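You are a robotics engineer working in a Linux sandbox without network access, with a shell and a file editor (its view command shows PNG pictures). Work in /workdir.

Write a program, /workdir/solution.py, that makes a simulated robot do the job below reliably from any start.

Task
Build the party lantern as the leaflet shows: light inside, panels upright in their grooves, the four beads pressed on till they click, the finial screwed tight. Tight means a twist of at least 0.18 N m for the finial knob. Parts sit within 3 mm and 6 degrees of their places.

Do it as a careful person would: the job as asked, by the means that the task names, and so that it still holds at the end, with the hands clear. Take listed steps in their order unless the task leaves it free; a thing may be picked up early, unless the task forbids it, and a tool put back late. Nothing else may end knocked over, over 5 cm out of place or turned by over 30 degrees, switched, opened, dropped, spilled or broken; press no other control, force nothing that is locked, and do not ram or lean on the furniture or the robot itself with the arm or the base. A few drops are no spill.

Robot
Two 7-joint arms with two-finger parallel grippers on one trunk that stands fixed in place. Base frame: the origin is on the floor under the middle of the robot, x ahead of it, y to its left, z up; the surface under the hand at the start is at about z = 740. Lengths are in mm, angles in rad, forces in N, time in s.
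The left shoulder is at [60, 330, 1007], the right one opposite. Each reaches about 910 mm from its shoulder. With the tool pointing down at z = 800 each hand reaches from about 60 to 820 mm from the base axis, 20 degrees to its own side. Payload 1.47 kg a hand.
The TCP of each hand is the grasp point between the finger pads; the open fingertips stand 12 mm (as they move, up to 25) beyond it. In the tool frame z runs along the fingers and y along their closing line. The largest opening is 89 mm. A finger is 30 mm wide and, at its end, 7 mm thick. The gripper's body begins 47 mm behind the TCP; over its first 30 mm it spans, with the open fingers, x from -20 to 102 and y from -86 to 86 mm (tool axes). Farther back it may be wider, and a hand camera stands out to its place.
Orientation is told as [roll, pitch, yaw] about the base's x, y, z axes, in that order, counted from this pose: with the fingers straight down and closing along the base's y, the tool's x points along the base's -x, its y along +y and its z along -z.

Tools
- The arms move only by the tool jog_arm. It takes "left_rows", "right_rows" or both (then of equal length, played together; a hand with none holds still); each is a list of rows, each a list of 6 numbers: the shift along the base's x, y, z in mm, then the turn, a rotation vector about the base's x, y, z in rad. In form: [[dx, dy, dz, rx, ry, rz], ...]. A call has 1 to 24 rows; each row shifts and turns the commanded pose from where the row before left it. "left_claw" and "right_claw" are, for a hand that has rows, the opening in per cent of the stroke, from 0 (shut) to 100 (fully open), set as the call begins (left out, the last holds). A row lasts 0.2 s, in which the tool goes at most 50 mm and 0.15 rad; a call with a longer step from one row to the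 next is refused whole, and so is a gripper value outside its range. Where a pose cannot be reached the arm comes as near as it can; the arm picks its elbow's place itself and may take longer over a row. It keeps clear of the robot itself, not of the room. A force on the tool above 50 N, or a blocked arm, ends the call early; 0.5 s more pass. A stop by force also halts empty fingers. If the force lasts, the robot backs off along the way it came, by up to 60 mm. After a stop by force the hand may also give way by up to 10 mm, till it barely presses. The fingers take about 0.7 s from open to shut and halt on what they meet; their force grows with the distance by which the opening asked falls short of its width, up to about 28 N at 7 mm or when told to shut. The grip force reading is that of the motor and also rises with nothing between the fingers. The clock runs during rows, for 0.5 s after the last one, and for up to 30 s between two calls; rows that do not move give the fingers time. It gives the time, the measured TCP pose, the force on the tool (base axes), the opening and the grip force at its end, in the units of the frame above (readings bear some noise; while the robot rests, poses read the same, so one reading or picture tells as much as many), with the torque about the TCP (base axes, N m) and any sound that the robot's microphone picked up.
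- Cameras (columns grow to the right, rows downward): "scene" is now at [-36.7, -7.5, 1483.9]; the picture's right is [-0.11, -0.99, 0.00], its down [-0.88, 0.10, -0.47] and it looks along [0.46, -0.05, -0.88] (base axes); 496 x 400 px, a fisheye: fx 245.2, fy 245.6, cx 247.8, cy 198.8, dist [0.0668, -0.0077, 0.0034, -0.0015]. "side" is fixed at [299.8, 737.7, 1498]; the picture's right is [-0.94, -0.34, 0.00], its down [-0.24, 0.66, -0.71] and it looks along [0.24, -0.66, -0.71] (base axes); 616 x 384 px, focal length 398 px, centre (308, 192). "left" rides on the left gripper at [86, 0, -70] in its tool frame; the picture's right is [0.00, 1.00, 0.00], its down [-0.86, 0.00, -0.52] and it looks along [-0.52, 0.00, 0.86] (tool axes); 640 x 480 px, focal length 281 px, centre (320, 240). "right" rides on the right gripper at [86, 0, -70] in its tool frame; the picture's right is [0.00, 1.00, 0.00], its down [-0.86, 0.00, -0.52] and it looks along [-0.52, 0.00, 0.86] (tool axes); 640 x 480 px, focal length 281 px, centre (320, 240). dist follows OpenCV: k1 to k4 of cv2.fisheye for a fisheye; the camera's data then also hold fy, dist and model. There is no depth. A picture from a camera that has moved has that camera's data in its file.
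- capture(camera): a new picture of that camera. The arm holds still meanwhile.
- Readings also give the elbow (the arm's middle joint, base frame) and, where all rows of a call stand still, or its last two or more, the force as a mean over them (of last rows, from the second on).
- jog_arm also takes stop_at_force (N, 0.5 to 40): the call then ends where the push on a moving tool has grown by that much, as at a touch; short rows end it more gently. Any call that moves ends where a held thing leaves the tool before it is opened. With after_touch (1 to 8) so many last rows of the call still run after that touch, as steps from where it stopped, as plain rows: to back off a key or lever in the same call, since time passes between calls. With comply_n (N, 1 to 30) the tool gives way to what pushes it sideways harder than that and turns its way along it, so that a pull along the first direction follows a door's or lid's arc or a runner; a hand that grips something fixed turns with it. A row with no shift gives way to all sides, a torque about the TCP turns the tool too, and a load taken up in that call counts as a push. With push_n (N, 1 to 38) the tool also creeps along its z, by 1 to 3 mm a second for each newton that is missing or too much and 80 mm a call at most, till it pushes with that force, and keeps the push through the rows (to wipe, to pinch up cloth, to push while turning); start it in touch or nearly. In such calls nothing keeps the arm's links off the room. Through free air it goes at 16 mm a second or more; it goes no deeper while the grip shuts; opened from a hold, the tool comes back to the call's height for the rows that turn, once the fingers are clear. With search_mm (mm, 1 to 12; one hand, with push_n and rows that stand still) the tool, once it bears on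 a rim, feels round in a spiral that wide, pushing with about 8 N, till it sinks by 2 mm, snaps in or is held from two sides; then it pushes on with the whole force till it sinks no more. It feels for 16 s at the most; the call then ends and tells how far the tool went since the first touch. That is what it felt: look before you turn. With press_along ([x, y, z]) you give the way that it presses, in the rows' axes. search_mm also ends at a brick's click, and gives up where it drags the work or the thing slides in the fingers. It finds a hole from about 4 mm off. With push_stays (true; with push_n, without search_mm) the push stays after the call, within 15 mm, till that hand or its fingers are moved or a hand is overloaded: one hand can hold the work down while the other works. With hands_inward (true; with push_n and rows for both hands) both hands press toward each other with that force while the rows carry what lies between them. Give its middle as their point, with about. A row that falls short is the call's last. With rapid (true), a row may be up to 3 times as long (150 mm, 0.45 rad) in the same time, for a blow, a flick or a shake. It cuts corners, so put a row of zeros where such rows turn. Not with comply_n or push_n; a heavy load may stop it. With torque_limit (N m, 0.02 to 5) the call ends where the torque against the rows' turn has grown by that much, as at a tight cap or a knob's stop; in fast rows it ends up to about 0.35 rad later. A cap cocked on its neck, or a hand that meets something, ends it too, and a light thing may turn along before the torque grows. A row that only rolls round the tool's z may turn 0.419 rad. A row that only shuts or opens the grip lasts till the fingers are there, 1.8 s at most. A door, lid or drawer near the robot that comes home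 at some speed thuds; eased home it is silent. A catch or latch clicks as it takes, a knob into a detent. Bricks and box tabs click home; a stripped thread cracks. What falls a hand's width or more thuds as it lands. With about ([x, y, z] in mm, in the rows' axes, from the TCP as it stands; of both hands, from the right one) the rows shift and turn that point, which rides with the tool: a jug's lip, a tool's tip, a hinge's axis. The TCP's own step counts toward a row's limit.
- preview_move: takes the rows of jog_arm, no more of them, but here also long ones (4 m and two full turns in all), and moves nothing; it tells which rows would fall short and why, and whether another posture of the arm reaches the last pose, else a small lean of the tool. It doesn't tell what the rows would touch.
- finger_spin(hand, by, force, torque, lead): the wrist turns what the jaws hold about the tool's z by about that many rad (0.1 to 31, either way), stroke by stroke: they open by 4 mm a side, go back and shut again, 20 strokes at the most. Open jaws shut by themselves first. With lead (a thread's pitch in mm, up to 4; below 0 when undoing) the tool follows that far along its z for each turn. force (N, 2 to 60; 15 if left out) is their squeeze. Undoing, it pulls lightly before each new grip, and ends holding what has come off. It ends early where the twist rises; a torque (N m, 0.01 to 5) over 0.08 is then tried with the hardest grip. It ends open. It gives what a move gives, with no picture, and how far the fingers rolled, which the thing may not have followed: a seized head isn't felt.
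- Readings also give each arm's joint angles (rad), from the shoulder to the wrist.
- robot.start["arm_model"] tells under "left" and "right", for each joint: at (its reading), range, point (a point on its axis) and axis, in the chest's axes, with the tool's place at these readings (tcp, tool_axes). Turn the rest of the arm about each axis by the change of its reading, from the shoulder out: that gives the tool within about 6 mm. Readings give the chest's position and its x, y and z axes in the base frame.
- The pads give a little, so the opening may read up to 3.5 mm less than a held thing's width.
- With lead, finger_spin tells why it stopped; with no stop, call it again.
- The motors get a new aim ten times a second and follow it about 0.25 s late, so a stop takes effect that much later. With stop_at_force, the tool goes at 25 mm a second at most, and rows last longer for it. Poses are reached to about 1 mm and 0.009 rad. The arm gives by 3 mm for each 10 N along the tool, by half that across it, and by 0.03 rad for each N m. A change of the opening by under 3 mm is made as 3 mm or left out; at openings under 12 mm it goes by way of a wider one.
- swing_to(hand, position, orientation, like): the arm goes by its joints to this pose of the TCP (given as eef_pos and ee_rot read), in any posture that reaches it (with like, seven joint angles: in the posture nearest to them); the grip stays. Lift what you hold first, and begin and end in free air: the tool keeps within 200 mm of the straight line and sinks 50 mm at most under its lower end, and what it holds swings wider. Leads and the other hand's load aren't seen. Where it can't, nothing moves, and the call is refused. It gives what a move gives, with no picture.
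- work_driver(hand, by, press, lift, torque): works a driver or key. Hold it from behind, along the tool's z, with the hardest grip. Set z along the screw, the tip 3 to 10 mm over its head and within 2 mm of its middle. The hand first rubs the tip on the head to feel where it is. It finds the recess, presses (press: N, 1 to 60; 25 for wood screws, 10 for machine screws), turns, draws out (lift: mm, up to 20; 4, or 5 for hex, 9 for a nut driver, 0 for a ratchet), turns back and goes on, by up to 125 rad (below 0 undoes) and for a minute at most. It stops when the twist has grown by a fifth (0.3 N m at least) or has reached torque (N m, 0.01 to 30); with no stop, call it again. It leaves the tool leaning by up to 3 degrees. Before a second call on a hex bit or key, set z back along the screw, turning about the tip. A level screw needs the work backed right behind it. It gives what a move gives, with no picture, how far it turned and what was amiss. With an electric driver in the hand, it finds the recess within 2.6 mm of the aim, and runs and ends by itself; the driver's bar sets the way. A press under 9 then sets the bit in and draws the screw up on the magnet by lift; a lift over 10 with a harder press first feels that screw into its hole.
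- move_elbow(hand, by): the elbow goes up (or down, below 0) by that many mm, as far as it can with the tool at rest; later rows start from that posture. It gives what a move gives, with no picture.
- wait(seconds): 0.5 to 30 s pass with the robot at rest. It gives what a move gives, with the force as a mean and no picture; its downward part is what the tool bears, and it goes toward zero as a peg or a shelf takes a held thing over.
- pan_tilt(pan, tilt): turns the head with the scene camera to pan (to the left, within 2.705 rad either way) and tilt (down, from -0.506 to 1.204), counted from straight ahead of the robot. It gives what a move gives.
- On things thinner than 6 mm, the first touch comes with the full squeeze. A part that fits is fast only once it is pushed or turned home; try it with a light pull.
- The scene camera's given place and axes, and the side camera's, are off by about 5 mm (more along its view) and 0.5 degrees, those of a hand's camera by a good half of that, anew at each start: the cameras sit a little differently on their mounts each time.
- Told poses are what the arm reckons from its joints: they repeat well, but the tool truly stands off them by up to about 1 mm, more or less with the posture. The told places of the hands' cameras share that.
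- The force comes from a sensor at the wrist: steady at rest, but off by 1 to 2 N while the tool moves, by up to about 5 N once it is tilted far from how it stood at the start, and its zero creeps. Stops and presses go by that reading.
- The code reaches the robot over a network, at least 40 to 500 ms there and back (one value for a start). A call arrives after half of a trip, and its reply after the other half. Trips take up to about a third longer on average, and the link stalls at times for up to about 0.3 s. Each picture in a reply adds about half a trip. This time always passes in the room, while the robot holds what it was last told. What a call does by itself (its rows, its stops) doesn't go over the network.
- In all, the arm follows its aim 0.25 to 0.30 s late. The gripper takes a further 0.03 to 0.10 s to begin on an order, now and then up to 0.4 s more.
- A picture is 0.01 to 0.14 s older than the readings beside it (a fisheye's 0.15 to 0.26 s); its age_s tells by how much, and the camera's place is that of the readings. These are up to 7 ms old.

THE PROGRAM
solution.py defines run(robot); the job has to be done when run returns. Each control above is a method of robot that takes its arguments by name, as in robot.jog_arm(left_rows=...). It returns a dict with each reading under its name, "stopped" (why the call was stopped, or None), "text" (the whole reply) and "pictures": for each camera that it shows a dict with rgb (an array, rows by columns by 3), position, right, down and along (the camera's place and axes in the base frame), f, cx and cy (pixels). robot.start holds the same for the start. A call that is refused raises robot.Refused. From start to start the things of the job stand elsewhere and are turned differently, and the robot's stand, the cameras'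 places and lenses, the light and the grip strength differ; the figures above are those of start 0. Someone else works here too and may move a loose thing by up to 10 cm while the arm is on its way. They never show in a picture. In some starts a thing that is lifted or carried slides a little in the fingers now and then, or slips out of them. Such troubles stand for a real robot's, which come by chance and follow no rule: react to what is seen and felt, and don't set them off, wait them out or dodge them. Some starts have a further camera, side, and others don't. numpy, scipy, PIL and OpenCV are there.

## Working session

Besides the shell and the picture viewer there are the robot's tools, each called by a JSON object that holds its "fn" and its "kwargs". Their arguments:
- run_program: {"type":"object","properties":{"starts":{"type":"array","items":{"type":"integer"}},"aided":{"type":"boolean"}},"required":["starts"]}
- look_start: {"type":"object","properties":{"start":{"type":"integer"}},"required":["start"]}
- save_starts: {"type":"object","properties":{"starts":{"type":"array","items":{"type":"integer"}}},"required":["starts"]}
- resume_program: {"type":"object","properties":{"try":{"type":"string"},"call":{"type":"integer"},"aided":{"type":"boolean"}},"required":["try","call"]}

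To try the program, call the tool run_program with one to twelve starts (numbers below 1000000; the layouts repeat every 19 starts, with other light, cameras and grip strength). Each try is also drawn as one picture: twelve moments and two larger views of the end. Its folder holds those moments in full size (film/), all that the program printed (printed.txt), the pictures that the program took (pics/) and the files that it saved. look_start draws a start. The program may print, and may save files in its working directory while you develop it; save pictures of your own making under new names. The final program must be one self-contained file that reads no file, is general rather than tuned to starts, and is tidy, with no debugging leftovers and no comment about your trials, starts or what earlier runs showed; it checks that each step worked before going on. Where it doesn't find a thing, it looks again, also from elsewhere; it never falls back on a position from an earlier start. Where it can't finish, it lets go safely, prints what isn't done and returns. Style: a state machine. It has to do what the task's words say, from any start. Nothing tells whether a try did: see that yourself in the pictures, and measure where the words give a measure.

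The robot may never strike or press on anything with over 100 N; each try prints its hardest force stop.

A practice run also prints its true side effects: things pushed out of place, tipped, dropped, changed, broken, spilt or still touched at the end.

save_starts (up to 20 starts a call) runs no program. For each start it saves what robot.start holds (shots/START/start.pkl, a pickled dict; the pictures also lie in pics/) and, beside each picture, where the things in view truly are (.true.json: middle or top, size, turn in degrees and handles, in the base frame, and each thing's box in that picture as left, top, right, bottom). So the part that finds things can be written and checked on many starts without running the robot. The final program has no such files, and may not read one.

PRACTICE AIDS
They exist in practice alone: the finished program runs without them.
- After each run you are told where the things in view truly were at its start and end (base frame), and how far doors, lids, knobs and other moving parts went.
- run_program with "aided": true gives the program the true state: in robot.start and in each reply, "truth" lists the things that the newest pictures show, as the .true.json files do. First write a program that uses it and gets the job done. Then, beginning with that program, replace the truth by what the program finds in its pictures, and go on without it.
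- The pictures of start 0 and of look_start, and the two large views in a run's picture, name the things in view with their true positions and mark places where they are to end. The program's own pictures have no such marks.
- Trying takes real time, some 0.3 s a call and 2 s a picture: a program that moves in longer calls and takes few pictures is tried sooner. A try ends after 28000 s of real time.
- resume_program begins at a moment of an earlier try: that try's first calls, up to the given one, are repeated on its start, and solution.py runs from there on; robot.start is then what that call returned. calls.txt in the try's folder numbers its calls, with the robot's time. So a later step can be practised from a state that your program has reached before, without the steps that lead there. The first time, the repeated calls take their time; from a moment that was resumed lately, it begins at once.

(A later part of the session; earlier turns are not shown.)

```bash
cd /workdir && cat src/b_shape.py src/c_parts.py
```

```text
# ------------------------------------------------------------------ shapes

TONES = ("red", "green", "gold", "brown", "white", "paper", "dark", "gleam")
CORNERS = ((1, 1), (-1, 1), (-1, -1), (1, -1))


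def box(x, y, z):
    return [(i, j, k) for i in x for j in y for k in z]


def square(half, z, centre=(0, 0)):
    return [(centre[0] + i * half, centre[1] + j * half, z) for i, j in CORNERS]


def circle(radius, z, centre=(0, 0), sides=24):
    return [(centre[0] + radius * math.cos(a), centre[1] + radius * math.sin(a), z)
            for a in np.arange(sides) * FULL / sides]


def turned(profile, centre=(0, 0), sides=24):
    return [point for radius, z in profile for point in circle(radius, z, centre, sides)]


def spaced(a, b, spacing):
    count = max(1, round(np.linalg.norm(b - a) / spacing))
    return a + (np.arange(count)[:, None] + 0.5) / count * (b - a)


class Shape:
    """Convex solids, and sample points on those of their edges that a picture can show."""

    def __init__(self, spacing=2.0):
        self.spacing = spacing
        self.hulls, self.planes, self.tones = [], [], []
        self.edges = np.zeros((0, 14))      # point, tangent, two face normals, tone, is a rim
        self.wire = np.zeros((0, 3))        # points on all edges, for clearances

    def edge(self, a, b, first, second, tone, rim, keep):
        rest = np.r_[unit(b - a), first, second, TONES.index(tone), rim]
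        rows = [np.r_[point, rest] for point in spaced(a, b, self.spacing) if keep(point)]
        self.edges = np.vstack([self.edges, *rows])

    def solid(self, points, tone, keep=lambda point: True):
        """Adds the convex hull of the points; keep(point) tells which of its edges show."""
        hull = ConvexHull(np.asarray(points, float))
        self.hulls.append(hull.points[hull.vertices])
        self.planes.append(np.unique(hull.equations.round(5), axis=0))
        self.tones.append(tone)
        wire = [self.wire, self.hulls[-1]]
        for face, others in enumerate(hull.neighbors):
            for corner, other in enumerate(others):
                first, second = hull.equations[face, :3], hull.equations[other, :3]
                if other > face and first @ second < 0.99999:
                    a, b = hull.points[np.delete(hull.simplices[face], corner)]
                    wire.append(spaced(a, b, 2 * self.spacing))
                    if keep:
                        self.edge(a, b, first, second, tone, False, keep)
        self.wire = np.vstack(wire)
        return self

    def rim(self, loop, face, tone, keep=lambda point: True):
        """Adds the rim of a face: anticlockwise about its normal for a hole, else clockwise."""
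        loop = np.asarray(loop, float)
        for a, b in zip(loop, np.roll(loop, -1, axis=0)):
            self.edge(a, b, face, unit(np.cross(face, b - a)), tone, True, keep)
        return self

    def add(self, other, at):
        axes = at[:3, :3]
        self.hulls += [apply(at, hull) for hull in other.hulls]
        for planes in other.planes:
            normals = planes[:, :3] @ axes.T
            self.planes.append(np.c_[normals, planes[:, 3] - normals @ at[:3, 3]])
        self.tones += other.tones
        vectors = (other.edges[:, 3:12].reshape(-1, 3) @ axes.T).reshape(-1, 9)
        self.edges = np.vstack([self.edges, np.c_[apply(at, other.edges[:, :3]), vectors, other.edges[:, 12:]]])
        self.wire = np.vstack([self.wire, apply(at, other.wire)])
        return self

    def finish(self):
        corners = np.vstack(self.hulls)
        self.corners = corners[ConvexHull(corners).vertices]
        self.low, self.high = corners.min(0), corners.max(0)
        self.middle = (self.low + self.high) / 2
        self.balls = [(h.mean(0), np.linalg.norm(h - h.mean(0), axis=1).max()) for h in self.hulls]
        self.wire = self.wire[np.unique(np.round(self.wire / 2), axis=0, return_index=True)[1]]
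        return self

    def hides(self, eye, points):
        """Which of the points lie behind this shape as seen from the eye (own frame)."""
        hidden = np.zeros(len(points), bool)
        rays = points - eye
        squares = (rays * rays).sum(1)
        for planes, (centre, radius) in zip(self.planes, self.balls):
            along = np.clip(rays @ (centre - eye) / squares, 0, 1)
            near = np.linalg.norm(eye + along[:, None] * rays - centre, axis=1) < radius
            near = np.flatnonzero(near & ~hidden)
            if len(near):
                rate = rays[near] @ planes[:, :3].T
                rate[np.abs(rate) < 1e-9] = 1e-9
                hit = -(planes[:, :3] @ eye + planes[:, 3]) / rate
                enter = np.where(rate < 0, hit, 0).max(1)
                leave = np.where(rate > 0, hit, 1).min(1)
                hidden[near] = enter < leave
        return hidden

    def distance(self, points, limit):
        """How near the points (own frame) come at the least, up to limit; below 0 inside."""
        points = points[((points > self.low - limit) & (points < self.high + limit)).all(1)]
        if not len(points):
            return limit
        return min(limit, min((points @ p[:, :3].T + p[:, 3]).max(1).min() for p in self.planes))


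def joined(bodies):
    """One shape made of (shape, pose) pairs."""
    whole = Shape()
    for shape, at in bodies:
        whole.add(shape, at)
    return whole.finish()


def clearance(shape, at, other, there, limit):
    """The room between two shapes, up to limit."""
    to_other = inverse(there) @ at
    corners = apply(to_other, shape.corners)
    if (corners.min(0) > other.high + limit).any() or (corners.max(0) < other.low - limit).any():
        return limit
    return min(other.distance(apply(to_other, shape.wire), limit),
               shape.distance(apply(inverse(to_other), other.wire), limit))


# ------------------------------------------------------------------ the hand

STROKE = 89.0
MOUNT = pose((86.3, 0, -70.2), turn(Y * -0.5438) @ turn(Z * QUARTER))       # the camera's told pose on the tool


def tip_reach(opening):
    """How far the fingertips stand beyond the TCP."""
    return math.sqrt(55.0 ** 2 - (opening / 2 - 9.0) ** 2) - 30.04


def finger_shape():
    """The finger on the tool's +y side, with the middle of its pad's end at the origin."""
    def slab(half, faces, end, radius, back):
        arc = [(half - radius + radius * math.cos(a), end - radius + radius * math.sin(a))
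               for a in np.linspace(0, QUARTER, 4)] + [(half, back)]
        return [(side * x, y, z) for x, z in arc for side in (-1, 1) for y in faces]

    shape = Shape(1.0)
    shape.solid(slab(14.8, (0, 3.7), -0.9, 3, -39), "dark", lambda p: p[2] > -35)
    shape.solid(slab(16, (3.7, 7), 0.4, 4, -40), "dark", lambda p: p[2] > -17)
    shape.solid(box((-8, 8), (7, 12.5), (-40, -9)), "dark", None)
    shape.solid(box((-17, 17), (2, 20), (-58, -41)), "dark", None)
    return shape.finish()


def palm_shape():
    """The gripper's body with its camera and the wrist."""
    shape = Shape(3.0)
    shape.solid(box((-22, 22), (-52, 52), (-47,)) + box((-37, 37), (-52, 52), (-150,)), "white", None)
    shape.solid(box((-57, -30), (-17, 17), (-125, -80)), "dark", None)
    shape.solid(box((72, 105), (-14, 14), (-100, -78)) + box((90, 96), (-14, 14), (-65,)), "dark", None)
    shape.solid(box((72,), (-8, 8), (-100, -85)) + box((37,), (-8, 8), (-132, -115)), "dark", None)
    shape.solid(turned([(42, -150), (48, -290)], sides=8), "white", None)
    return shape.finish()


FINGER, PALM = finger_shape(), palm_shape()
LINK = Shape(3.0).solid(box((-16, 16), (2, 20), (-44,)) + box((-16, 16), (45,), (-60, -85))
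                        + box((-16, 16), (8,), (-85,)), "dark", None).finish()
FOREARM = Shape(8.0).solid(turned([(55, -45), (55, 350)], sides=8), "white", None).finish()


def finger_poses(tool, opening):
    return [tool @ upright((0, side * opening / 2, tip_reach(opening)), QUARTER * (1 - side))
            for side in (1, -1)]


def hand_bodies(tool, opening):
    """The two fingers, then the rest of the hand, as (shape, pose) pairs."""
    fingers = finger_poses(tool, opening)
    return [(shape, at) for shape in (FINGER, LINK) for at in fingers] + [(PALM, tool)]


@functools.lru_cache(maxsize=None)
def hand_shapes(opening):
    """The fingers as one shape and the rest of the hand as another, in the tool's frame."""
    bodies = hand_bodies(np.eye(4), opening)
    return joined(bodies[:2]), joined(bodies[2:])


# ------------------------------------------------------------------ the kit

TABLE, MAT = 740.0, 749.0               # levels
PLATE, ROD_TOP = 20.0, 146.0            # heights in the lantern's base
RODS = [(55.0 * i, 55.0 * j) for i, j in CORNERS]


def base_shape():
    shape = Shape(3.0).solid(square(75, 0) + square(75, PLATE), "brown", None)
    shape.rim(square(75, PLATE)[::-1], Z, "brown")
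    for rod in RODS:
        shape.solid(turned([(2.5, PLATE), (2.5, ROD_TOP - 2), (1.2, ROD_TOP)], rod, 12), "gold",
                    lambda p: p[2] > PLATE + 5)
        shape.rim(square(10.3, PLATE, rod), Z, "brown")
    return shape.solid(turned([(23.9, PLATE), (23.9, PLATE + 5.6)]), "gold").finish()


def light_shape():
    shape = Shape(2.0).solid(turned([(19, 0), (19, 28), (18.3, 28.7), (16.5, 29)]), "white")
    shape.rim(circle(16.1, 29), Z, "white")
    flame = turned([(3.3, 32.3), (4.1, 34.8), (3.5, 39.3), (0.6, 46.3)], sides=12)
    return shape.solid(flame, "gold", lambda p: p[2] > 32.8).finish()


def post_shape():
    shape = Shape(2.0).solid(square(6, 0) + square(6, 110), "red", None)
    for i, j in CORNERS:
        shape.solid(box((2.7 * i, 10 * i), (2.7 * j, 10 * j), (0, 110)), "red",
                    lambda p: abs(p[:2]).max() > 6.5 and 0 < p[2] < 110)
    quarter = np.array([(10, 10), (10, 2.7), (6, 2.7), (6, -2.7), (10, -2.7)], float)
    outline = np.vstack([quarter @ turn(Z * k * QUARTER)[:2, :2] for k in range(4)])
    shape.rim(np.c_[outline, np.full(20, 110)], Z, "gleam").rim(circle(3.05, 110, sides=12), Z, "gleam")
    for k in range(4):
        side = upright((0, 0, 0), k * QUARTER)
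        for left in (-10, 2.7):
            face = apply(side, [(10, left, 0), (10, left, 110), (10, left + 7.3, 110), (10, left + 7.3, 0)])
            shape.rim(face, side[:3, 0], "red", lambda p: p[2] < 0.1)
    return shape.rim(np.c_[outline[::-1], np.zeros(20)], -Z, "gleam").finish()


def panel_shape():
    shape = Shape(1.0).solid(box((-48, 48), (-2, 2), (0, 101)), "gold")
    top = [(48 * i, 2 * j, 101) for i, j in CORNERS[::-1]]
    return shape.rim(top, Z, "gold", lambda p: abs(p[0]) > 47.9).finish()


def frame_shape():
    shape = Shape(3.0)
    for side in (1, -1):
        shape.solid(box((35.3 * side, 72 * side), (-72, 72), (0, 12)), "brown", None)
        shape.solid(box((-35.3, 35.3), (35.3 * side, 72 * side), (0, 12)), "brown", None)
    shape.rim(square(71.9, 12)[::-1], Z, "brown").rim(square(35.3, 12), Z, "brown")
    for rod in RODS:
        shape.rim(circle(3.5, 12, rod, 12), Z, "brown")
    return shape.finish()


def bead_shape():
    return Shape(1.5).solid(turned([(9, 0), (9, 15), (6.4, 18.6), (2.5, 20.8)]), "gold").finish()


def large_roof_shape():
    shape = Shape(2.5)
    shape.solid(square(66, 33) + square(66, 36.6) + square(38, 45), "green", None)
    shape.solid(square(38, 45) + square(18, 56), "green", None)
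    shape.rim(square(66, 36.6)[::-1], Z, "green", lambda p: abs(p[:2]).min() < 62)
    shape.solid(square(18, 56) + square(18, 76), "red", lambda p: p[2] > 59)
    shape.solid(square(5, 76) + square(5, 90) + square(3, 96), "red", lambda p: 77 < p[2] < 95.9)
    shape.solid(turned([(2.5, 96), (2.5, 109), (1.8, 110)], sides=12), "gold", lambda p: p[2] > 97)
    shape.solid(square(32, 0) + square(39.5, 7.5) + square(39.5, 33), "red", None)
    return shape.finish()


def small_roof_shape():
    shape = Shape(2.0).solid(square(40, 0) + square(40, 2.7) + square(11, 12), "green", None)
    shape.rim(square(40, 2.7)[::-1], Z, "green", lambda p: abs(p[:2]).min() < 36)
    shape.solid(square(11, 12) + square(11, 26), "red", lambda p: p[2] > 15)
    return shape.rim(square(5.5, 26), Z, "red").finish()


def finial_shape():
    shape = Shape(1.5)
    shape.solid(turned([(10.4, 0), (12.9, 3.2), (12.9, 13.4), (9.6, 16.7), (6.3, 19)]), "gold", lambda p: p[2] < 18.9)
    shape.solid(turned([(6.3, 19), (8.3, 23.9), (5.7, 30.1), (0.6, 35)]), "gold", lambda p: p[2] > 19.1)
    return shape.finish()


def marks(tone, points, weight=1.0):
    """Points at which a thing shows the tone or, with a weight below 0, doesn't."""
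    return [(*point, TONES.index(tone), weight) for point in points]


def border(half, z, along):
    """Points on the sides of a square."""
    return [p for t in along for p in ((half, t, z), (-half, t, z), (t, half, z), (t, -half, z))]


def column(heights, x=0.0, y=0.0):
    return [(x, y, z) for z in heights]


def lying(radius, middle, axis=Y):
    """The pose of a part that lies on its side."""
    return pose(Z * radius, turn(axis * QUARTER)) @ pose(-Z * middle)


class Kind:
    """A sort of thing.

    period is the turn about its axis after which it looks the same (0 if it is round).
    Its marks within core of the middle show however it is turned.  rests are the poses
    in which it can stand or lie, each with the headings that differ.
    """

    def __init__(self, name, shape, period, core, signs, count=1, side=None, headings=None):
        self.name, self.shape, self.period, self.core, self.count = name, shape, period, core, count
        self.marks = np.array(signs, float)
        if headings is None:
            headings = np.arange(0, period or 0.1, QUARTER / 12)
        self.rests = [(np.eye(4), headings)]
        if side is not None:
            self.rests.append((side, np.arange(0, FULL, FULL / (48 if period else 12))))

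    def twins(self, at):
        """The poses that look the same as this one."""
        if not self.period and tilt_of(at) > 0.1:
            at = self.nearest(at, pose(axes=turn(rotation_onto(Z, at[:3, 2]))
                                       @ turn(Z * math.atan2(at[1, 2], at[0, 2]))))
        return [at @ upright((0, 0, 0), yaw) for yaw in np.arange(0, FULL - 0.01, self.period or FULL / 24)]

    def nearest(self, at, like):
        """Of the poses that look the same as at, the one that is turned most like the other."""
        yaw = yaw_of(inverse(at) @ like)
        return at @ upright((0, 0, 0), yaw - wrap(yaw, self.period) if self.period else yaw)


BASE = Kind("base", base_shape(), QUARTER, 70,
            marks("brown", circle(66, PLATE, sides=8) + border(69, PLATE, (-68, -35, 35)))
            + marks("gold", circle(23, 25, sides=6) + [(*rod, z) for rod in RODS for z in (60, 100, 138)])
            + marks("brown", border(86, PLATE, (-60, 0, 60)), -0.4))
LIGHT = Kind("light", light_shape(), 0, 15,
             marks("white", circle(14, 28, sides=8) + circle(12, 16, sides=4)) + marks("gold", column((36, 39)), 2)
             + marks("white", circle(32, 22, sides=8), -1), side=lying(19, 15))
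POST = Kind("post", post_shape(), QUARTER, 10,
            marks("red", column((6, 25, 45, 55, 65, 85)) + square(7, 109) + square(7, 4))
            + marks("red", circle(20, 108, sides=8), -0.5), count=4, side=lying(10, 55))
PANEL = Kind("panel", panel_shape(), HALF, 5,
             marks("gold", [(x, 0, 99) for x in range(-44, 45, 11)] + column((40, 60, 80), 45)
                   + column((40, 60, 80), -45)) + marks("gold", [(-58, 0, 99), (58, 0, 99)], -1), count=4)
FRAME = Kind("top frame", frame_shape(), QUARTER, 62,
             marks("brown", circle(61, 12, sides=8) + border(67, 12, (-66, -35, 35)) + border(41, 12, (-40, 0)))
             + marks("brown", border(82, 12, (-60, 0, 60)) + square(20, 12), -0.7))
BEAD = Kind("bead", bead_shape(), 0, 12,
            marks("gold", circle(6, 11, sides=6) + column((4, 17))) + marks("gold", circle(19, 10, sides=10), -0.7),
            count=4, side=lying(9, 10))
LARGE_ROOF = Kind("large roof", large_roof_shape(), QUARTER, 60,
                  marks("green", border(59, 38, (-45, 0, 45)) + border(42, 44, (0,))) + marks("red", square(11, 75))
                  + marks("green", border(76, 36, (-55, 0, 55)), -0.7))
SMALL_ROOF = Kind("small roof", small_roof_shape(), QUARTER, 36,
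                  marks("green", border(33, 4, (-22, 0, 22))) + marks("red", square(7, 24))
                  + marks("green", border(50, 3, (-32, 0, 32)), -0.7))
FINIAL = Kind("finial", finial_shape(), 0, 12,
              marks("gold", circle(10, 8, sides=6) + column((3, 14, 22, 26, 29)))
              + marks("gold", circle(24, 8, sides=10), -0.5), side=lying(12.9, 8))

# The posts stand on a row of pins on the mat and the panels in a row of racks beside them.
# The mat's frame has its origin under the first pin.
MAT_MIDDLE, MAT_HALF, MAT_CORNER = np.array([90.0, -155.0]), np.array([159.5, 379.0]), 18.0
STORED = ([(POST, upright((60.0 * k, 0, 0))) for k in range(4)]
          + [(PANEL, upright((60.0 * k, 130, 0), QUARTER)) for k in range(4)])
HOLDERS = {POST: Shape().solid(square(2, 0) + square(2, 26), "dark", None).finish(),
           PANEL: Shape().solid(box((-49, 49), (-11, 11), (0, 19)), "dark", None).finish()}
STORE = Kind("rows of posts and panels", joined((kind.shape, at) for kind, at in STORED), FULL, 10,
             [(*apply(at, mark[:3]), *mark[3:]) for kind, at in STORED for mark in kind.marks],
             headings=np.arange(-0.6, 0.61, 0.025))
LEAFLET = Kind("leaflet", Shape(5.0).solid(box((-8, 180), (-220, 220), (0,)) + box((-8,), (-220, 220), (15,))
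                                           + box((152, 180), (-220, 220), (272,)), "paper", None).finish(), FULL, 30,
               marks("paper", [(x, y, 10 + 1.56 * x) for x in (4, 20, 50) for y in np.linspace(-195, 195, 9)])
               + marks("paper", [(-16, y, 0) for y in np.linspace(-195, 195, 14)]
                       + [(x, y, 10 + 1.56 * x) for x in (4, 20) for y in (-235, 235)], -1),
               headings=np.arange(-0.6, 0.61, 0.04))


# The steps of the leaflet, each with the part's place in the base's frame, and for each
# kind the heights above its place at which it passes a rim; the first has to be met exactly.
Step = namedtuple("Step", "kind place")
FRAME_FOOT, ROOF_FOOT = 122.0, 126.5
STEPS = ([Step(LIGHT, upright(Z * PLATE))]
         + [Step(POST, upright((*rod, FRAME_FOOT - 110))) for rod in RODS]
         + [Step(PANEL, upright(55 * heading(k * QUARTER) + Z * PLATE, (k + 1) * QUARTER)) for k in range(4)]
         + [Step(FRAME, upright(Z * FRAME_FOOT))]
         + [Step(BEAD, upright((*rod, FRAME_FOOT + 12.7))) for rod in RODS]
         + [Step(LARGE_ROOF, upright(Z * ROOF_FOOT)), Step(SMALL_ROOF, upright(Z * (ROOF_FOOT + 76))),
            Step(FINIAL, upright(Z * (ROOF_FOOT + 102)))])
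RIMS = {LIGHT: (5.6,), POST: (134, 8), PANEL: (102, 126), FRAME: (24,), BEAD: (11, 6), LARGE_ROOF: (7.5,),
        SMALL_ROOF: (34, 20, 14), FINIAL: (8,)}

# How a part is taken: the fingers close along its y to this width, on the point touch,
# which lies bite behind their tips and may be moved along x by one of slides.
Grip = namedtuple("Grip", "width touch bite slides")
GRIPS = {LIGHT: Grip(38, (0, 0, 20), 11, (0,)),
         POST: Grip(20, (0, 0, 94), 16, (0,)),
         PANEL: Grip(4, (0, 0, 86), 18, (0, -20, 20)),
         FRAME: Grip(36.7, (0, -53.65, 7), 6, (0,)),
         BEAD: Grip(18, (0, 0, 9.5), 7, (0,)),
         LARGE_ROOF: Grip(36, (0, 0, 68), 9, (0,)),
         SMALL_ROOF: Grip(22, (0, 0, 21), 6.5, (0,)),
         FINIAL: Grip(25.8, (0, 0, 10), 7.5, (0,))}
```

```bash
cd /workdir && cat src/d_picture.py src/f_scene.py
```

```text
# ------------------------------------------------------------------ pictures

def tones_of(rgb):
    """How well each colour fits each of TONES, from 0 to 1, along a new first axis."""
    red, green, blue = (rgb[..., k] + 6.0 for k in range(3))
    a, b = np.log(red / green), np.log(green / blue)
    pale = ramp(a + b, 0.56, 0.4) * ramp(a, -0.15, -0.05)
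    lacquer = ramp(a, 0.6, 0.9) * ramp(a - b, 0.2, 0.5)
    return np.stack([
        lacquer,
        ramp(a, 0.0, -0.3),
        ramp(b, 0.62, 0.92) * ramp(a, 0.85, 0.62),
        ramp(a - b, 0.04, 0.2) * ramp(a, 1.0, 0.75) * ramp(a, 0.15, 0.28) * ramp(green, 150, 120),
        pale * ramp(green, 85, 125),
        pale * ramp(green, 40, 60) * ramp(green, 235, 210),
        ramp(red, 125, 85) * ramp(np.abs(a) + np.abs(b), 0.6, 0.35),
        np.maximum(lacquer, ramp(red, 130, 170) * ramp(a - b, -0.02, 0.06))])


class Picture:
    """A hand camera's picture with the tool's pose and the fingers' opening at that moment."""

    def __init__(self, shot, tool, mount, opening):
        self.rgb = np.asarray(shot["rgb"], np.float32)
        self.focal = float(shot["f"])
        self.centre = np.array([shot["cx"], shot["cy"]], float) - 0.5
        self.size = np.array(self.rgb.shape[1::-1])
        self.tool, self.mount, self.opening = tool, mount, opening
        self._tones = None

    @property
    def camera(self):
        return self.tool @ self.mount

    @property
    def tones(self):
        """The maps of TONES, each widened by a pixel."""
        if self._tones is None:
            maps = tones_of(cv2.GaussianBlur(self.rgb, (0, 0), 0.9))
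            self._tones = np.array([cv2.dilate(m, np.ones((3, 3))) for m in maps], np.float16)
        return self._tones

    def pixels(self, local):
        """The pixels of points given in the camera's frame."""
        return self.centre + self.focal * local[..., :2] / np.maximum(local[..., 2:], 1.0)

    def shows(self, pixels, margin=3):
        return ((pixels >= margin) & (pixels <= self.size - 1 - margin)).all(-1)

    def hand(self):
        """The parts of the hand that are in the camera's view."""
        return hand_bodies(self.tool, self.opening)[:4]


def visible_edges(picture, shape, at, others):
    """The edge samples of the shape that the picture should show, with pixels and outward normals."""
    to_camera = inverse(picture.camera) @ at
    eye = inverse(to_camera)[:3, 3]
    edges = shape.edges
    view = eye - edges[:, :3]
    view /= np.linalg.norm(view, axis=1, keepdims=True)
    first, second = (view * edges[:, 6:9]).sum(1), (view * edges[:, 9:12]).sum(1)
    rim = edges[:, 13] > 0
    edges = edges[np.where(rim, first > 0.15, first * second < 0)]
    rim = edges[:, 13:] > 0
    local = apply(to_camera, edges[:, :3])
    pixels = picture.pixels(local)
    outward = np.where(rim, edges[:, 9:12], edges[:, 6:9] + edges[:, 9:12])
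    tangents = picture.pixels(apply(to_camera, edges[:, :3] + 0.1 * edges[:, 3:6])) - pixels
    lengths = np.linalg.norm(tangents, axis=1)
    normals = tangents[:, ::-1] * (1, -1) / (lengths[:, None] + 1e-9)
    side = picture.pixels(apply(to_camera, edges[:, :3] + 0.1 * outward)) - pixels
    normals *= np.sign((normals * side).sum(1))[:, None]
    good = picture.shows(pixels) & (local[:, 2] > 20) & (lengths * local[:, 2] > 0.02 * picture.focal)
    lifted = edges[:, :3] + 0.3 * np.where(rim, edges[:, 6:9], outward)
    good[good] = ~shape.hides(eye, lifted[good])
    for other, there in others:
        if good.any():
            to_other = inverse(there) @ at
            good[good] = ~other.hides(apply(to_other, eye), apply(to_other, edges[good, :3]))
    chosen = np.flatnonzero(good)
    cells = np.round(pixels[chosen] / 2).astype(int) @ (1, 4096)
    chosen = chosen[np.unique(cells, return_index=True)[1]]
    return edges[chosen], pixels[chosen], normals[chosen]


def find_edges(picture, edges, pixels, normals, reach):
    """Seeks each edge along its normal; gives how far off it lies and how clear it is (0 to 1)."""
    steps = np.arange(-reach - 3, reach + 3.1, 0.5)
    profile = 0
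    for side in (-1.0, 0.0, 1.0):
        spots = (pixels[:, None] + steps[None, :, None] * normals[:, None]
                 + side * (normals[:, ::-1] * (1, -1))[:, None]).astype(np.float32)
        profile = profile + cv2.remap(picture.rgb, spots[..., 0], spots[..., 1], cv2.INTER_LINEAR,
                                      borderMode=cv2.BORDER_REPLICATE) / 3
    rows, count = np.arange(len(edges)), len(steps) - 10
    tone = tones_of(profile)[edges[:, 12].astype(int), rows]

    def mean(values, shifts):
        return sum(values[:, 5 + k:5 + k + count] for k in shifts) / len(shifts)

    inside, outside = mean(tone, (-2, -3, -4, -5)), mean(tone, (2, 3, 4, 5))
    before, after = mean(profile, (-1, -2)), mean(profile, (1, 2))
    slope = np.linalg.norm((after - before) * (0.55, 0.75, 0.37), axis=2)
    contrast = np.linalg.norm(np.log((after + 12) / (before + 12)), axis=2)
    clear = (0.15 + 0.85 * inside) * contrast / (contrast + 0.25) * (0.55 + 0.45 * (inside - outside))
    peak = np.zeros_like(slope, bool)
    peak[:, 1:-1] = (slope[:, 1:-1] >= slope[:, :-2]) & (slope[:, 1:-1] > slope[:, 2:])
    places = steps[5:5 + count]
    best = (clear * peak * np.exp(-0.5 * (places / reach) ** 2)).argmax(1).clip(1, count - 2)
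    left, top, right = (slope[rows, best + k] for k in (-1, 0, 1))
    fine = 0.25 * (left - right) / np.minimum(left - 2 * top + right, -1e-6)
    return places[best] + fine.clip(-0.25, 0.25), (clear * peak)[rows, best]


class Match:
    """The edges of one shape as they were found in one picture."""

    def __init__(self, picture, shape, at, others, reach):
        edges, pixels, self.normals = visible_edges(picture, shape, at, others)
        self.picture, self.points = picture, edges[:, :3]
        self.off, clear = np.zeros((2, 0))
        if len(edges):
            self.off, clear = find_edges(picture, edges, pixels, self.normals, reach)
        self.found = pixels + self.off[:, None] * self.normals
        self.weights = ramp(clear, 0.04, 0.3)

    def misses(self, to_camera):
        return ((self.picture.pixels(apply(to_camera, self.points)) - self.found) * self.normals).sum(1)


def solve(misses, weights, start, spread, scale, rounds=3):
    """Robust least squares for parameters that are expected within spread of zero."""
    values = np.array(start, float)
    probes = np.diag(np.minimum(spread, 1.0) * 1e-3)
    for _ in range(rounds):
        now = misses(values)
        slopes = np.array([(misses(values + p) - now) / p.sum() for p in probes]).T * spread
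        firm = weights / (1 + (now / scale) ** 2)
        normal = slopes.T @ (slopes * firm[:, None]) + np.eye(len(values))
        values = values - spread * np.linalg.solve(normal, slopes.T @ (firm * now) + values / spread)
    return values


def support_of(misses, weights):
    """The share of the edge samples that were found where they belong."""
    return float((ramp(np.abs(misses), 1.4, 0.5) * ramp(weights, 0, 0.3)).sum() / (len(misses) + 3))


class Fit:
    """A shape's pose fitted to pictures.

    spread tells how far each of its three shifts and three turns (in axes, about its
    middle) may be from the guess; others are the bodies that may hide it.
    """

    def __init__(self, shape, guess, pictures, spread, others=(), axes=np.eye(3), reaches=(8, 5, 3, 2)):
        spread = np.r_[spread, 0.2]         # the last: how much too large things look, in pixels
        values = np.zeros(7)
        start, back = guess @ pose(shape.middle), pose(-shape.middle)
        views = [inverse(picture.camera) for picture in pictures]

        def placed(v):
            return nudged(start, v, axes) @ back

        def misses(v):
            at = placed(v)
            return np.concatenate([m.misses(view @ at) for m, view in zip(matches, views)]) + v[6]

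        for reach in reaches:
            matches = [Match(p, shape, placed(values), [*others, *p.hand()], reach) for p in pictures]
            weights = np.concatenate([m.weights for m in matches])
            values = solve(misses, weights, values, spread, 0.3 * reach)
        self.pose, self.count = placed(values), len(weights)
        self.support = support_of(misses(values), weights)
        level = np.concatenate([np.abs(m.normals[:, 1]) > 0.6 for m in matches])
        self.level_support = support_of(misses(values)[level], 0.3 * weights[level])   # clear edges across the picture


def calibrate(pictures, base):
    """Fits the camera's mount to the open fingers and to views of the base from several sides.

    The pictures get the new mount.  Gives the base's pose and the least support of any picture.
    """
    told = pictures[0].mount
    spread = np.array([4, 4, 6, 0.008, 0.008, 0.008, 6, 6, 0.7, 0.001, 0.001, 0.05, 0.2])
    values = np.zeros(len(spread))
    sights = [(picture, BASE.shape, None) for picture in pictures]
    sights += [(picture, FINGER, at) for picture in pictures for at in finger_poses(picture.tool, picture.opening)]

    def adopt(v):
        for picture in pictures:
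            picture.mount = nudged(told, v, told[:3, :3])
        return [nudged(base, v[6:]) if at is None else at for _, _, at in sights]

    def misses(v):
        return [m.misses(inverse(m.picture.camera) @ at) + v[12] for m, at in zip(matches, adopt(v))]

    for used, reaches in ((sights[:len(pictures)], (18, 14, 10, 6, 4)), (sights, (9, 7, 5, 4, 3, 2, 2))):
        for reach in reaches:
            matches = [Match(picture, shape, at, [] if shape is FINGER else picture.hand(), reach)
                       for (picture, shape, _), at in zip(used, adopt(values))]
            weights = np.concatenate([m.weights for m in matches])
            values = solve(lambda v: np.concatenate(misses(v)), weights, values, spread, 0.3 * reach, 2)
    supports = [support_of(miss, m.weights) for miss, m in zip(misses(values), matches)]
    return nudged(base, values[6:]), min(supports[:len(pictures)] + [np.mean(supports[len(pictures):])])


class Evidence:
    """What pictures say for a kind of thing at a place, leaving out what known bodies explain."""

    def __init__(self, pictures, bodies):
        self.views = [(p, inverse(p.camera), *self.cover(p, [*bodies, *p.hand()])) for p in pictures]

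    @staticmethod
    def cover(picture, bodies):
        """For each pixel, the depth and the tone of the nearest known solid."""
        depth = np.full(picture.rgb.shape[:2], np.inf, np.float32)
        tones = np.full(picture.rgb.shape[:2], -1, np.int16)
        to_camera = inverse(picture.camera)
        solids = [(apply(to_camera @ at, hull), tone) for shape, at in bodies
                  for hull, tone in zip(shape.hulls, shape.tones)]
        for local, tone in sorted(solids, key=lambda solid: -solid[0][:, 2].mean()):
            if local[:, 2].min() > 5:
                outline = cv2.convexHull(picture.pixels(local).round().astype(np.int32))
                for layer, value in ((depth, float(local[:, 2].mean())), (tones, TONES.index(tone))):
                    cv2.fillConvexPoly(layer, outline, value)
                    cv2.polylines(layer, [outline], True, value, 3)
        return depth, tones

    def scores(self, signs, spots):
        """For each spot, how well the marks show around it (up to 1), and in how many views."""
        tones, weights = signs[:, 3].astype(int), signs[:, 4]
        shown, seen = np.zeros((2, len(spots), len(signs)), np.float32)
        for picture, to_camera, depth, covering in self.views:
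            local = apply(to_camera, spots)[:, None] + signs[:, :3] @ to_camera[:3, :3].T
            pixels = picture.pixels(local)
            valid = picture.shows(pixels) & (local[..., 2] > 30) & (local[..., 2] < 620)
            u, v = np.moveaxis((pixels * valid[..., None]).round().astype(int), -1, 0)
            valid &= (depth[v, u] > local[..., 2]) & (covering[v, u] != tones)
            shown += picture.tones[tones, v, u] * valid
            seen += valid
        own, foreign = np.maximum(weights, 0), np.minimum(weights, 0)
        score = shown @ own / (seen @ own + 0.15 * own.sum())
        score += shown @ foreign / (seen @ (weights < 0) + 1)
        return score, seen @ own / own.sum()

    def score(self, kind, at):
        signs = np.c_[kind.marks[:, :3] @ at[:3, :3].T, kind.marks[:, 3:]]
        score, views = self.scores(signs, at[None, :3, 3])
        return float(score[0]), float(views[0])

    def search(self, kind, spots, least=0.4, most=6):
        """Rough poses of the kind resting on some of the spots, the likeliest first."""
        found = []
        for rest, headings in kind.rests:
            signs = np.c_[apply(rest, kind.marks[:, :3]), kind.marks[:, 3:]]
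            core = self.scores(signs[(signs[:, 4] > 0) & (np.hypot(*signs[:, :2].T) <= kind.core)], spots)[0]
            likely = spots[np.argsort(-core)[:min(1500, int((core > 0.3).sum()))]]
            table = np.array([self.scores(np.c_[signs[:, :3] @ turn(Z * yaw).T, signs[:, 3:]], likely)[0]
                              for yaw in headings])
            found += [(table[k, i], upright(likely[i], headings[k]) @ rest, likely[i])
                      for i, k in enumerate(table.argmax(0)) if table[k, i] > least]
        best = []
        for score, at, spot in sorted(found, key=lambda item: -item[0]):
            if len(best) < most and all(np.linalg.norm(spot - other) > 14 for _, other in best):
                best.append((at, spot))
        return [at for at, _ in best]


# ------------------------------------------------------------------ the scene

class Thing:
    """A loose part; it is sure once its height and tilt are known well enough to take it."""

    def __init__(self, kind, at, sure):
        self.kind, self.pose, self.sure = kind, at, sure

    @property
    def middle(self):
        return apply(self.pose, self.kind.shape.middle)


def grid(centre, radius, step=4.0):
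    """Level points around a centre, at the mat's height."""
    offsets = np.mgrid[-radius:radius + 1:step, -radius:radius + 1:step].reshape(2, -1).T
    offsets = offsets[np.hypot(*offsets.T) <= radius]
    return np.c_[offsets + centre[:2], np.full(len(offsets), MAT)]


class Scene:
    """Where the lantern, the loose parts and the things around them are."""

    SEEN, FOUND = 0.42, 0.5         # the support that confirms a known thing, and a new one

    def __init__(self):
        self.base, self.mat = upright((500, 0, MAT)), None
        self.built, self.lantern = [], BASE.shape
        self.fixtures, self.loose = [], []

    def bodies(self, without=None):
        return ([(self.lantern, self.base), *self.fixtures]
                + [(thing.kind.shape, thing.pose) for thing in self.loose if thing is not without])

    def missing(self, kind):
        return kind.count - sum(item.kind is kind for item in self.built + self.loose)

    def add_to_lantern(self, step):
        self.built.append(step)
        self.lantern = joined([(BASE.shape, np.eye(4))] + [(kind.shape, place) for kind, place in self.built])

    # ---- the ground

    def beyond_mat(self, points):
        """How far the points lie outside the mat's outline; below 0 inside."""
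        if self.mat is None:
            return np.full(len(points), -np.inf)
        over = np.abs(apply(inverse(self.mat), points)[:, :2] - MAT_MIDDLE) - MAT_HALF + MAT_CORNER
        return np.linalg.norm(np.maximum(over, 0), axis=1) + np.minimum(over.max(1), 0) - MAT_CORNER

    def ground(self, points, margin=0.0):
        return np.where(self.beyond_mat(points) < margin, MAT, TABLE)

    def headroom(self, shape, at, margin=0.0):
        points = apply(at, shape.wire)
        return float((points[:, 2] - self.ground(points, margin)).min())

    def spots(self, centre, radius):
        """Points on the mat and the table around a centre."""
        spots = grid(centre, radius)
        spots[:, 2] = self.ground(spots)
        return spots[self.beyond_mat(spots) < 220]

    def at_rest(self, kind, at):
        """The nearest pose in which the part stands or lies level on the ground."""
        middle, ups = apply(at, kind.shape.middle), []
        for rest, _ in kind.rests:
            for twin in kind.twins(at) if kind.period else [kind.twins(at)[0]]:
                ups.append((rotation_onto(twin[:3, :3] @ rest[2, :3], Z), twin))
        lean, twin = min(ups, key=lambda item: np.linalg.norm(item[0]))
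        at = pose(middle, turn(lean) @ twin[:3, :3]) @ pose(-kind.shape.middle)
        return raised(at, self.ground(middle[None])[0] - apply(at, kind.shape.corners)[:, 2].min())

    def stands_on_mat(self, kind, at):
        return (tilt_of(at) < 0.01 and abs(at[2, 3] - MAT) < 1.5
                and self.beyond_mat(apply(at, kind.shape.corners)).max() < 0)

    # ---- finding and following things

    def fit_resting(self, kind, guess, pictures, others):
        """Fits a loose part, level on the ground unless the pictures speak against that."""
        free = Fit(kind.shape, guess, pictures, [5, 5, 4, 0.2, 0.2, 0.2], others)
        level = max((Fit(kind.shape, self.at_rest(kind, at), pictures, [4, 4, 0.3, 0.002, 0.002, 0.2], others)
                     for at in (guess, free.pose)), key=lambda fit: fit.support)
        if level.support < free.support - 0.06:
            return free
        level.pose = self.at_rest(kind, level.pose)
        return level

    def candidates(self, kinds, pictures, spots, without=None):
        """Fits of the kinds near the spots, the best first."""
        others = self.bodies(without)
        evidence, found = Evidence(pictures, others), []
        for kind in kinds:
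            for guess in evidence.search(kind, spots, 0.35, kind.count + 3):
                fit = self.fit_resting(kind, guess, pictures, others)
                score = evidence.score(kind, fit.pose)[0]
                note("candidate", kind.name, guess, fit.pose, fit.support, fit.count, score)  #dev
                if fit.support > self.FOUND and score > 0.35 and fit.count > 20:
                    found.append((fit.support + 0.3 * score, kind, fit))
        return [item[1:] for item in sorted(found, key=lambda item: -item[0])]

    def find(self, groups, pictures, spots):
        """Adds missing parts that the pictures show; the kinds of one group may be taken for each other."""
        for group in groups:
            if any(self.missing(kind) for kind in group):
                for kind, fit in self.candidates(group, pictures, spots):
                    overlap = min(clearance(kind.shape, fit.pose, *body, 1.0) for body in self.bodies())
                    if self.missing(kind) and overlap > -3:
                        self.loose.append(Thing(kind, fit.pose, self.stands_on_mat(kind, fit.pose)))
                        note("found", kind.name, fit.pose, fit.support)  #dev

    def find_lantern(self, pictures, radius, held=()):
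        """Seeks the lantern around its last place by the widest part on its top."""
        kind, place = [(BASE, np.eye(4)), *(step for step in self.built if step.kind in (FRAME, LARGE_ROOF))][-1]
        others, spots = [*self.bodies()[1:], *held], grid(self.base[:3, 3], radius) + place[:3, 3]
        fits = [Fit(self.lantern, BASE.nearest(at @ inverse(place), self.base), pictures,
                    [8, 8, 4, 0.01, 0.01, 0.1], others, reaches=(12, 8, 5, 3, 2))
                for at in Evidence(pictures, others).search(kind, spots, 0.2, 4)]
        note("find lantern", *[item for fit in fits for item in (fit.pose, fit.support)])  #dev
        best = max(fits, key=lambda fit: fit.support, default=None)
        if best is None or best.support < self.FOUND:
            return False
        self.base = upright((*best.pose[:2, 3], MAT), yaw_of(best.pose))
        return True

    def find_store(self, pictures):
        """Finds the rows of posts and panels, which also tell where the mat lies."""
        others = self.bodies()
        spots = grid(self.base[:3, 3], 420, 6.0)
        fits = [Fit(STORE.shape, guess, pictures, [6, 6, 0.5, 0.002, 0.002, 0.04], others)
                for guess in Evidence(pictures, others).search(STORE, spots, most=3)]
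        note("store", *[item for fit in fits for item in (fit.pose, fit.support)])  #dev
        best = max(fits, key=lambda fit: fit.support, default=None)
        if best is None or best.support < 0.35:
            return False
        self.mat = upright((*best.pose[:2, 3], MAT), yaw_of(best.pose))
        self.fixtures += [(HOLDERS[kind], self.mat @ place) for kind, place in STORED]
        self.loose += [Thing(kind, self.mat @ place, True) for kind, place in STORED]
        return True

    def find_leaflet(self, pictures):
        spots = grid(self.base[:3, 3], 480, 8.0) + Z * (TABLE - MAT)
        for at in Evidence(pictures, self.bodies()).search(LEAFLET, spots, 0.55, 1):
            self.fixtures.append((LEAFLET.shape, at))
            note("leaflet", at)  #dev

    def track(self, thing, picture):
        """Follows a loose part into a new picture; gives whether it is still about there."""
        fit = Fit(thing.kind.shape, thing.pose, [picture], [3, 3, 0.4, 0.001, 0.001, 0.1], self.bodies(thing))
        note("track", thing.kind.name, fit.pose, fit.support, fit.count, "moved", apart(fit.pose, thing.pose))  #dev
        if fit.support > self.SEEN:
            thing.pose = raised(fit.pose, thing.pose[2, 3] - fit.pose[2, 3])
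        return fit.support > self.SEEN

    def fit_held(self, shape, held, touch, picture):
        """Fits a part in the fingers; it may have slid down there, or swung about the point of touch."""
        tool, others, pivot = picture.tool, self.bodies(), picture.tool @ pose(Z * touch)

        def fitted(slide, swing, spread):
            guess = raised(pivot, -slide) @ pose(axes=turn(Y * swing)) @ inverse(pivot) @ tool @ held
            return Fit(shape, guess, [picture], spread, others, tool[:3, :3], (7, 4, 3, 2))

        best = fitted(0, 0, [1.0, 0.4, 1.0, 0.004, 1e-4, 0.004])
        note("held", inverse(tool) @ best.pose, best.support, best.level_support, best.count)  #dev
        if best.level_support < 0.62:
            slid = max((fitted(slide, 0, [0.3, 0.4, 2.0, 0.004, 1e-4, 0.004]) for slide in np.arange(-5, 29, 2.5)),
                       key=lambda fit: fit.level_support)
            if slid.level_support > max(0.5, best.level_support + 0.2):
                best = slid
                note("slid", inverse(tool) @ best.pose, best.support, best.level_support, best.count)  #dev
        if best.level_support < 0.55:
            swung = max((fitted(slide, swing, [4, 0.6, 4, 0.03, 0.15, 0.02])
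                         for slide in (0, 7, 14) for swing in (0, -0.2, 0.2, -0.4, 0.4)),
                        key=lambda fit: fit.level_support + fit.support)
            if swung.level_support > max(0.62, best.level_support + 0.25) and swung.support > best.support + 0.05:
                best = swung
                note("swung", inverse(tool) @ best.pose, best.support, best.level_support, best.count)  #dev
        return best

    def track_lantern(self, pictures, held=()):
        guess = upright((*self.base[:2, 3], MAT), yaw_of(self.base))
        fit = Fit(self.lantern, guess, pictures, [2, 2, 0.6, 0.002, 0.002, 0.02], [*self.bodies()[1:], *held],
                  reaches=(6, 4, 3, 2))
        note("lantern", fit.pose, fit.support, fit.count)  #dev
        if fit.support > self.SEEN:
            self.base = fit.pose
        return fit.support > self.SEEN


class Obstacles:
    """Bodies to keep clear of."""

    def __init__(self, bodies):
        self.bodies = bodies
        corners = [apply(at, shape.corners) for shape, at in bodies]
        self.lows, self.highs = np.array([c.min(0) for c in corners]), np.array([c.max(0) for c in corners])

    def room(self, bodies, limit):
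        """How near the bodies come to any obstacle, up to limit."""
        least = limit
        for shape, at in bodies:
            corners = apply(at, shape.corners)
            near = ((self.lows < corners.max(0) + limit) & (self.highs > corners.min(0) - limit)).all(1)
            for index in np.flatnonzero(near):
                least = min(least, clearance(shape, at, *self.bodies[index], limit))
        return least
```

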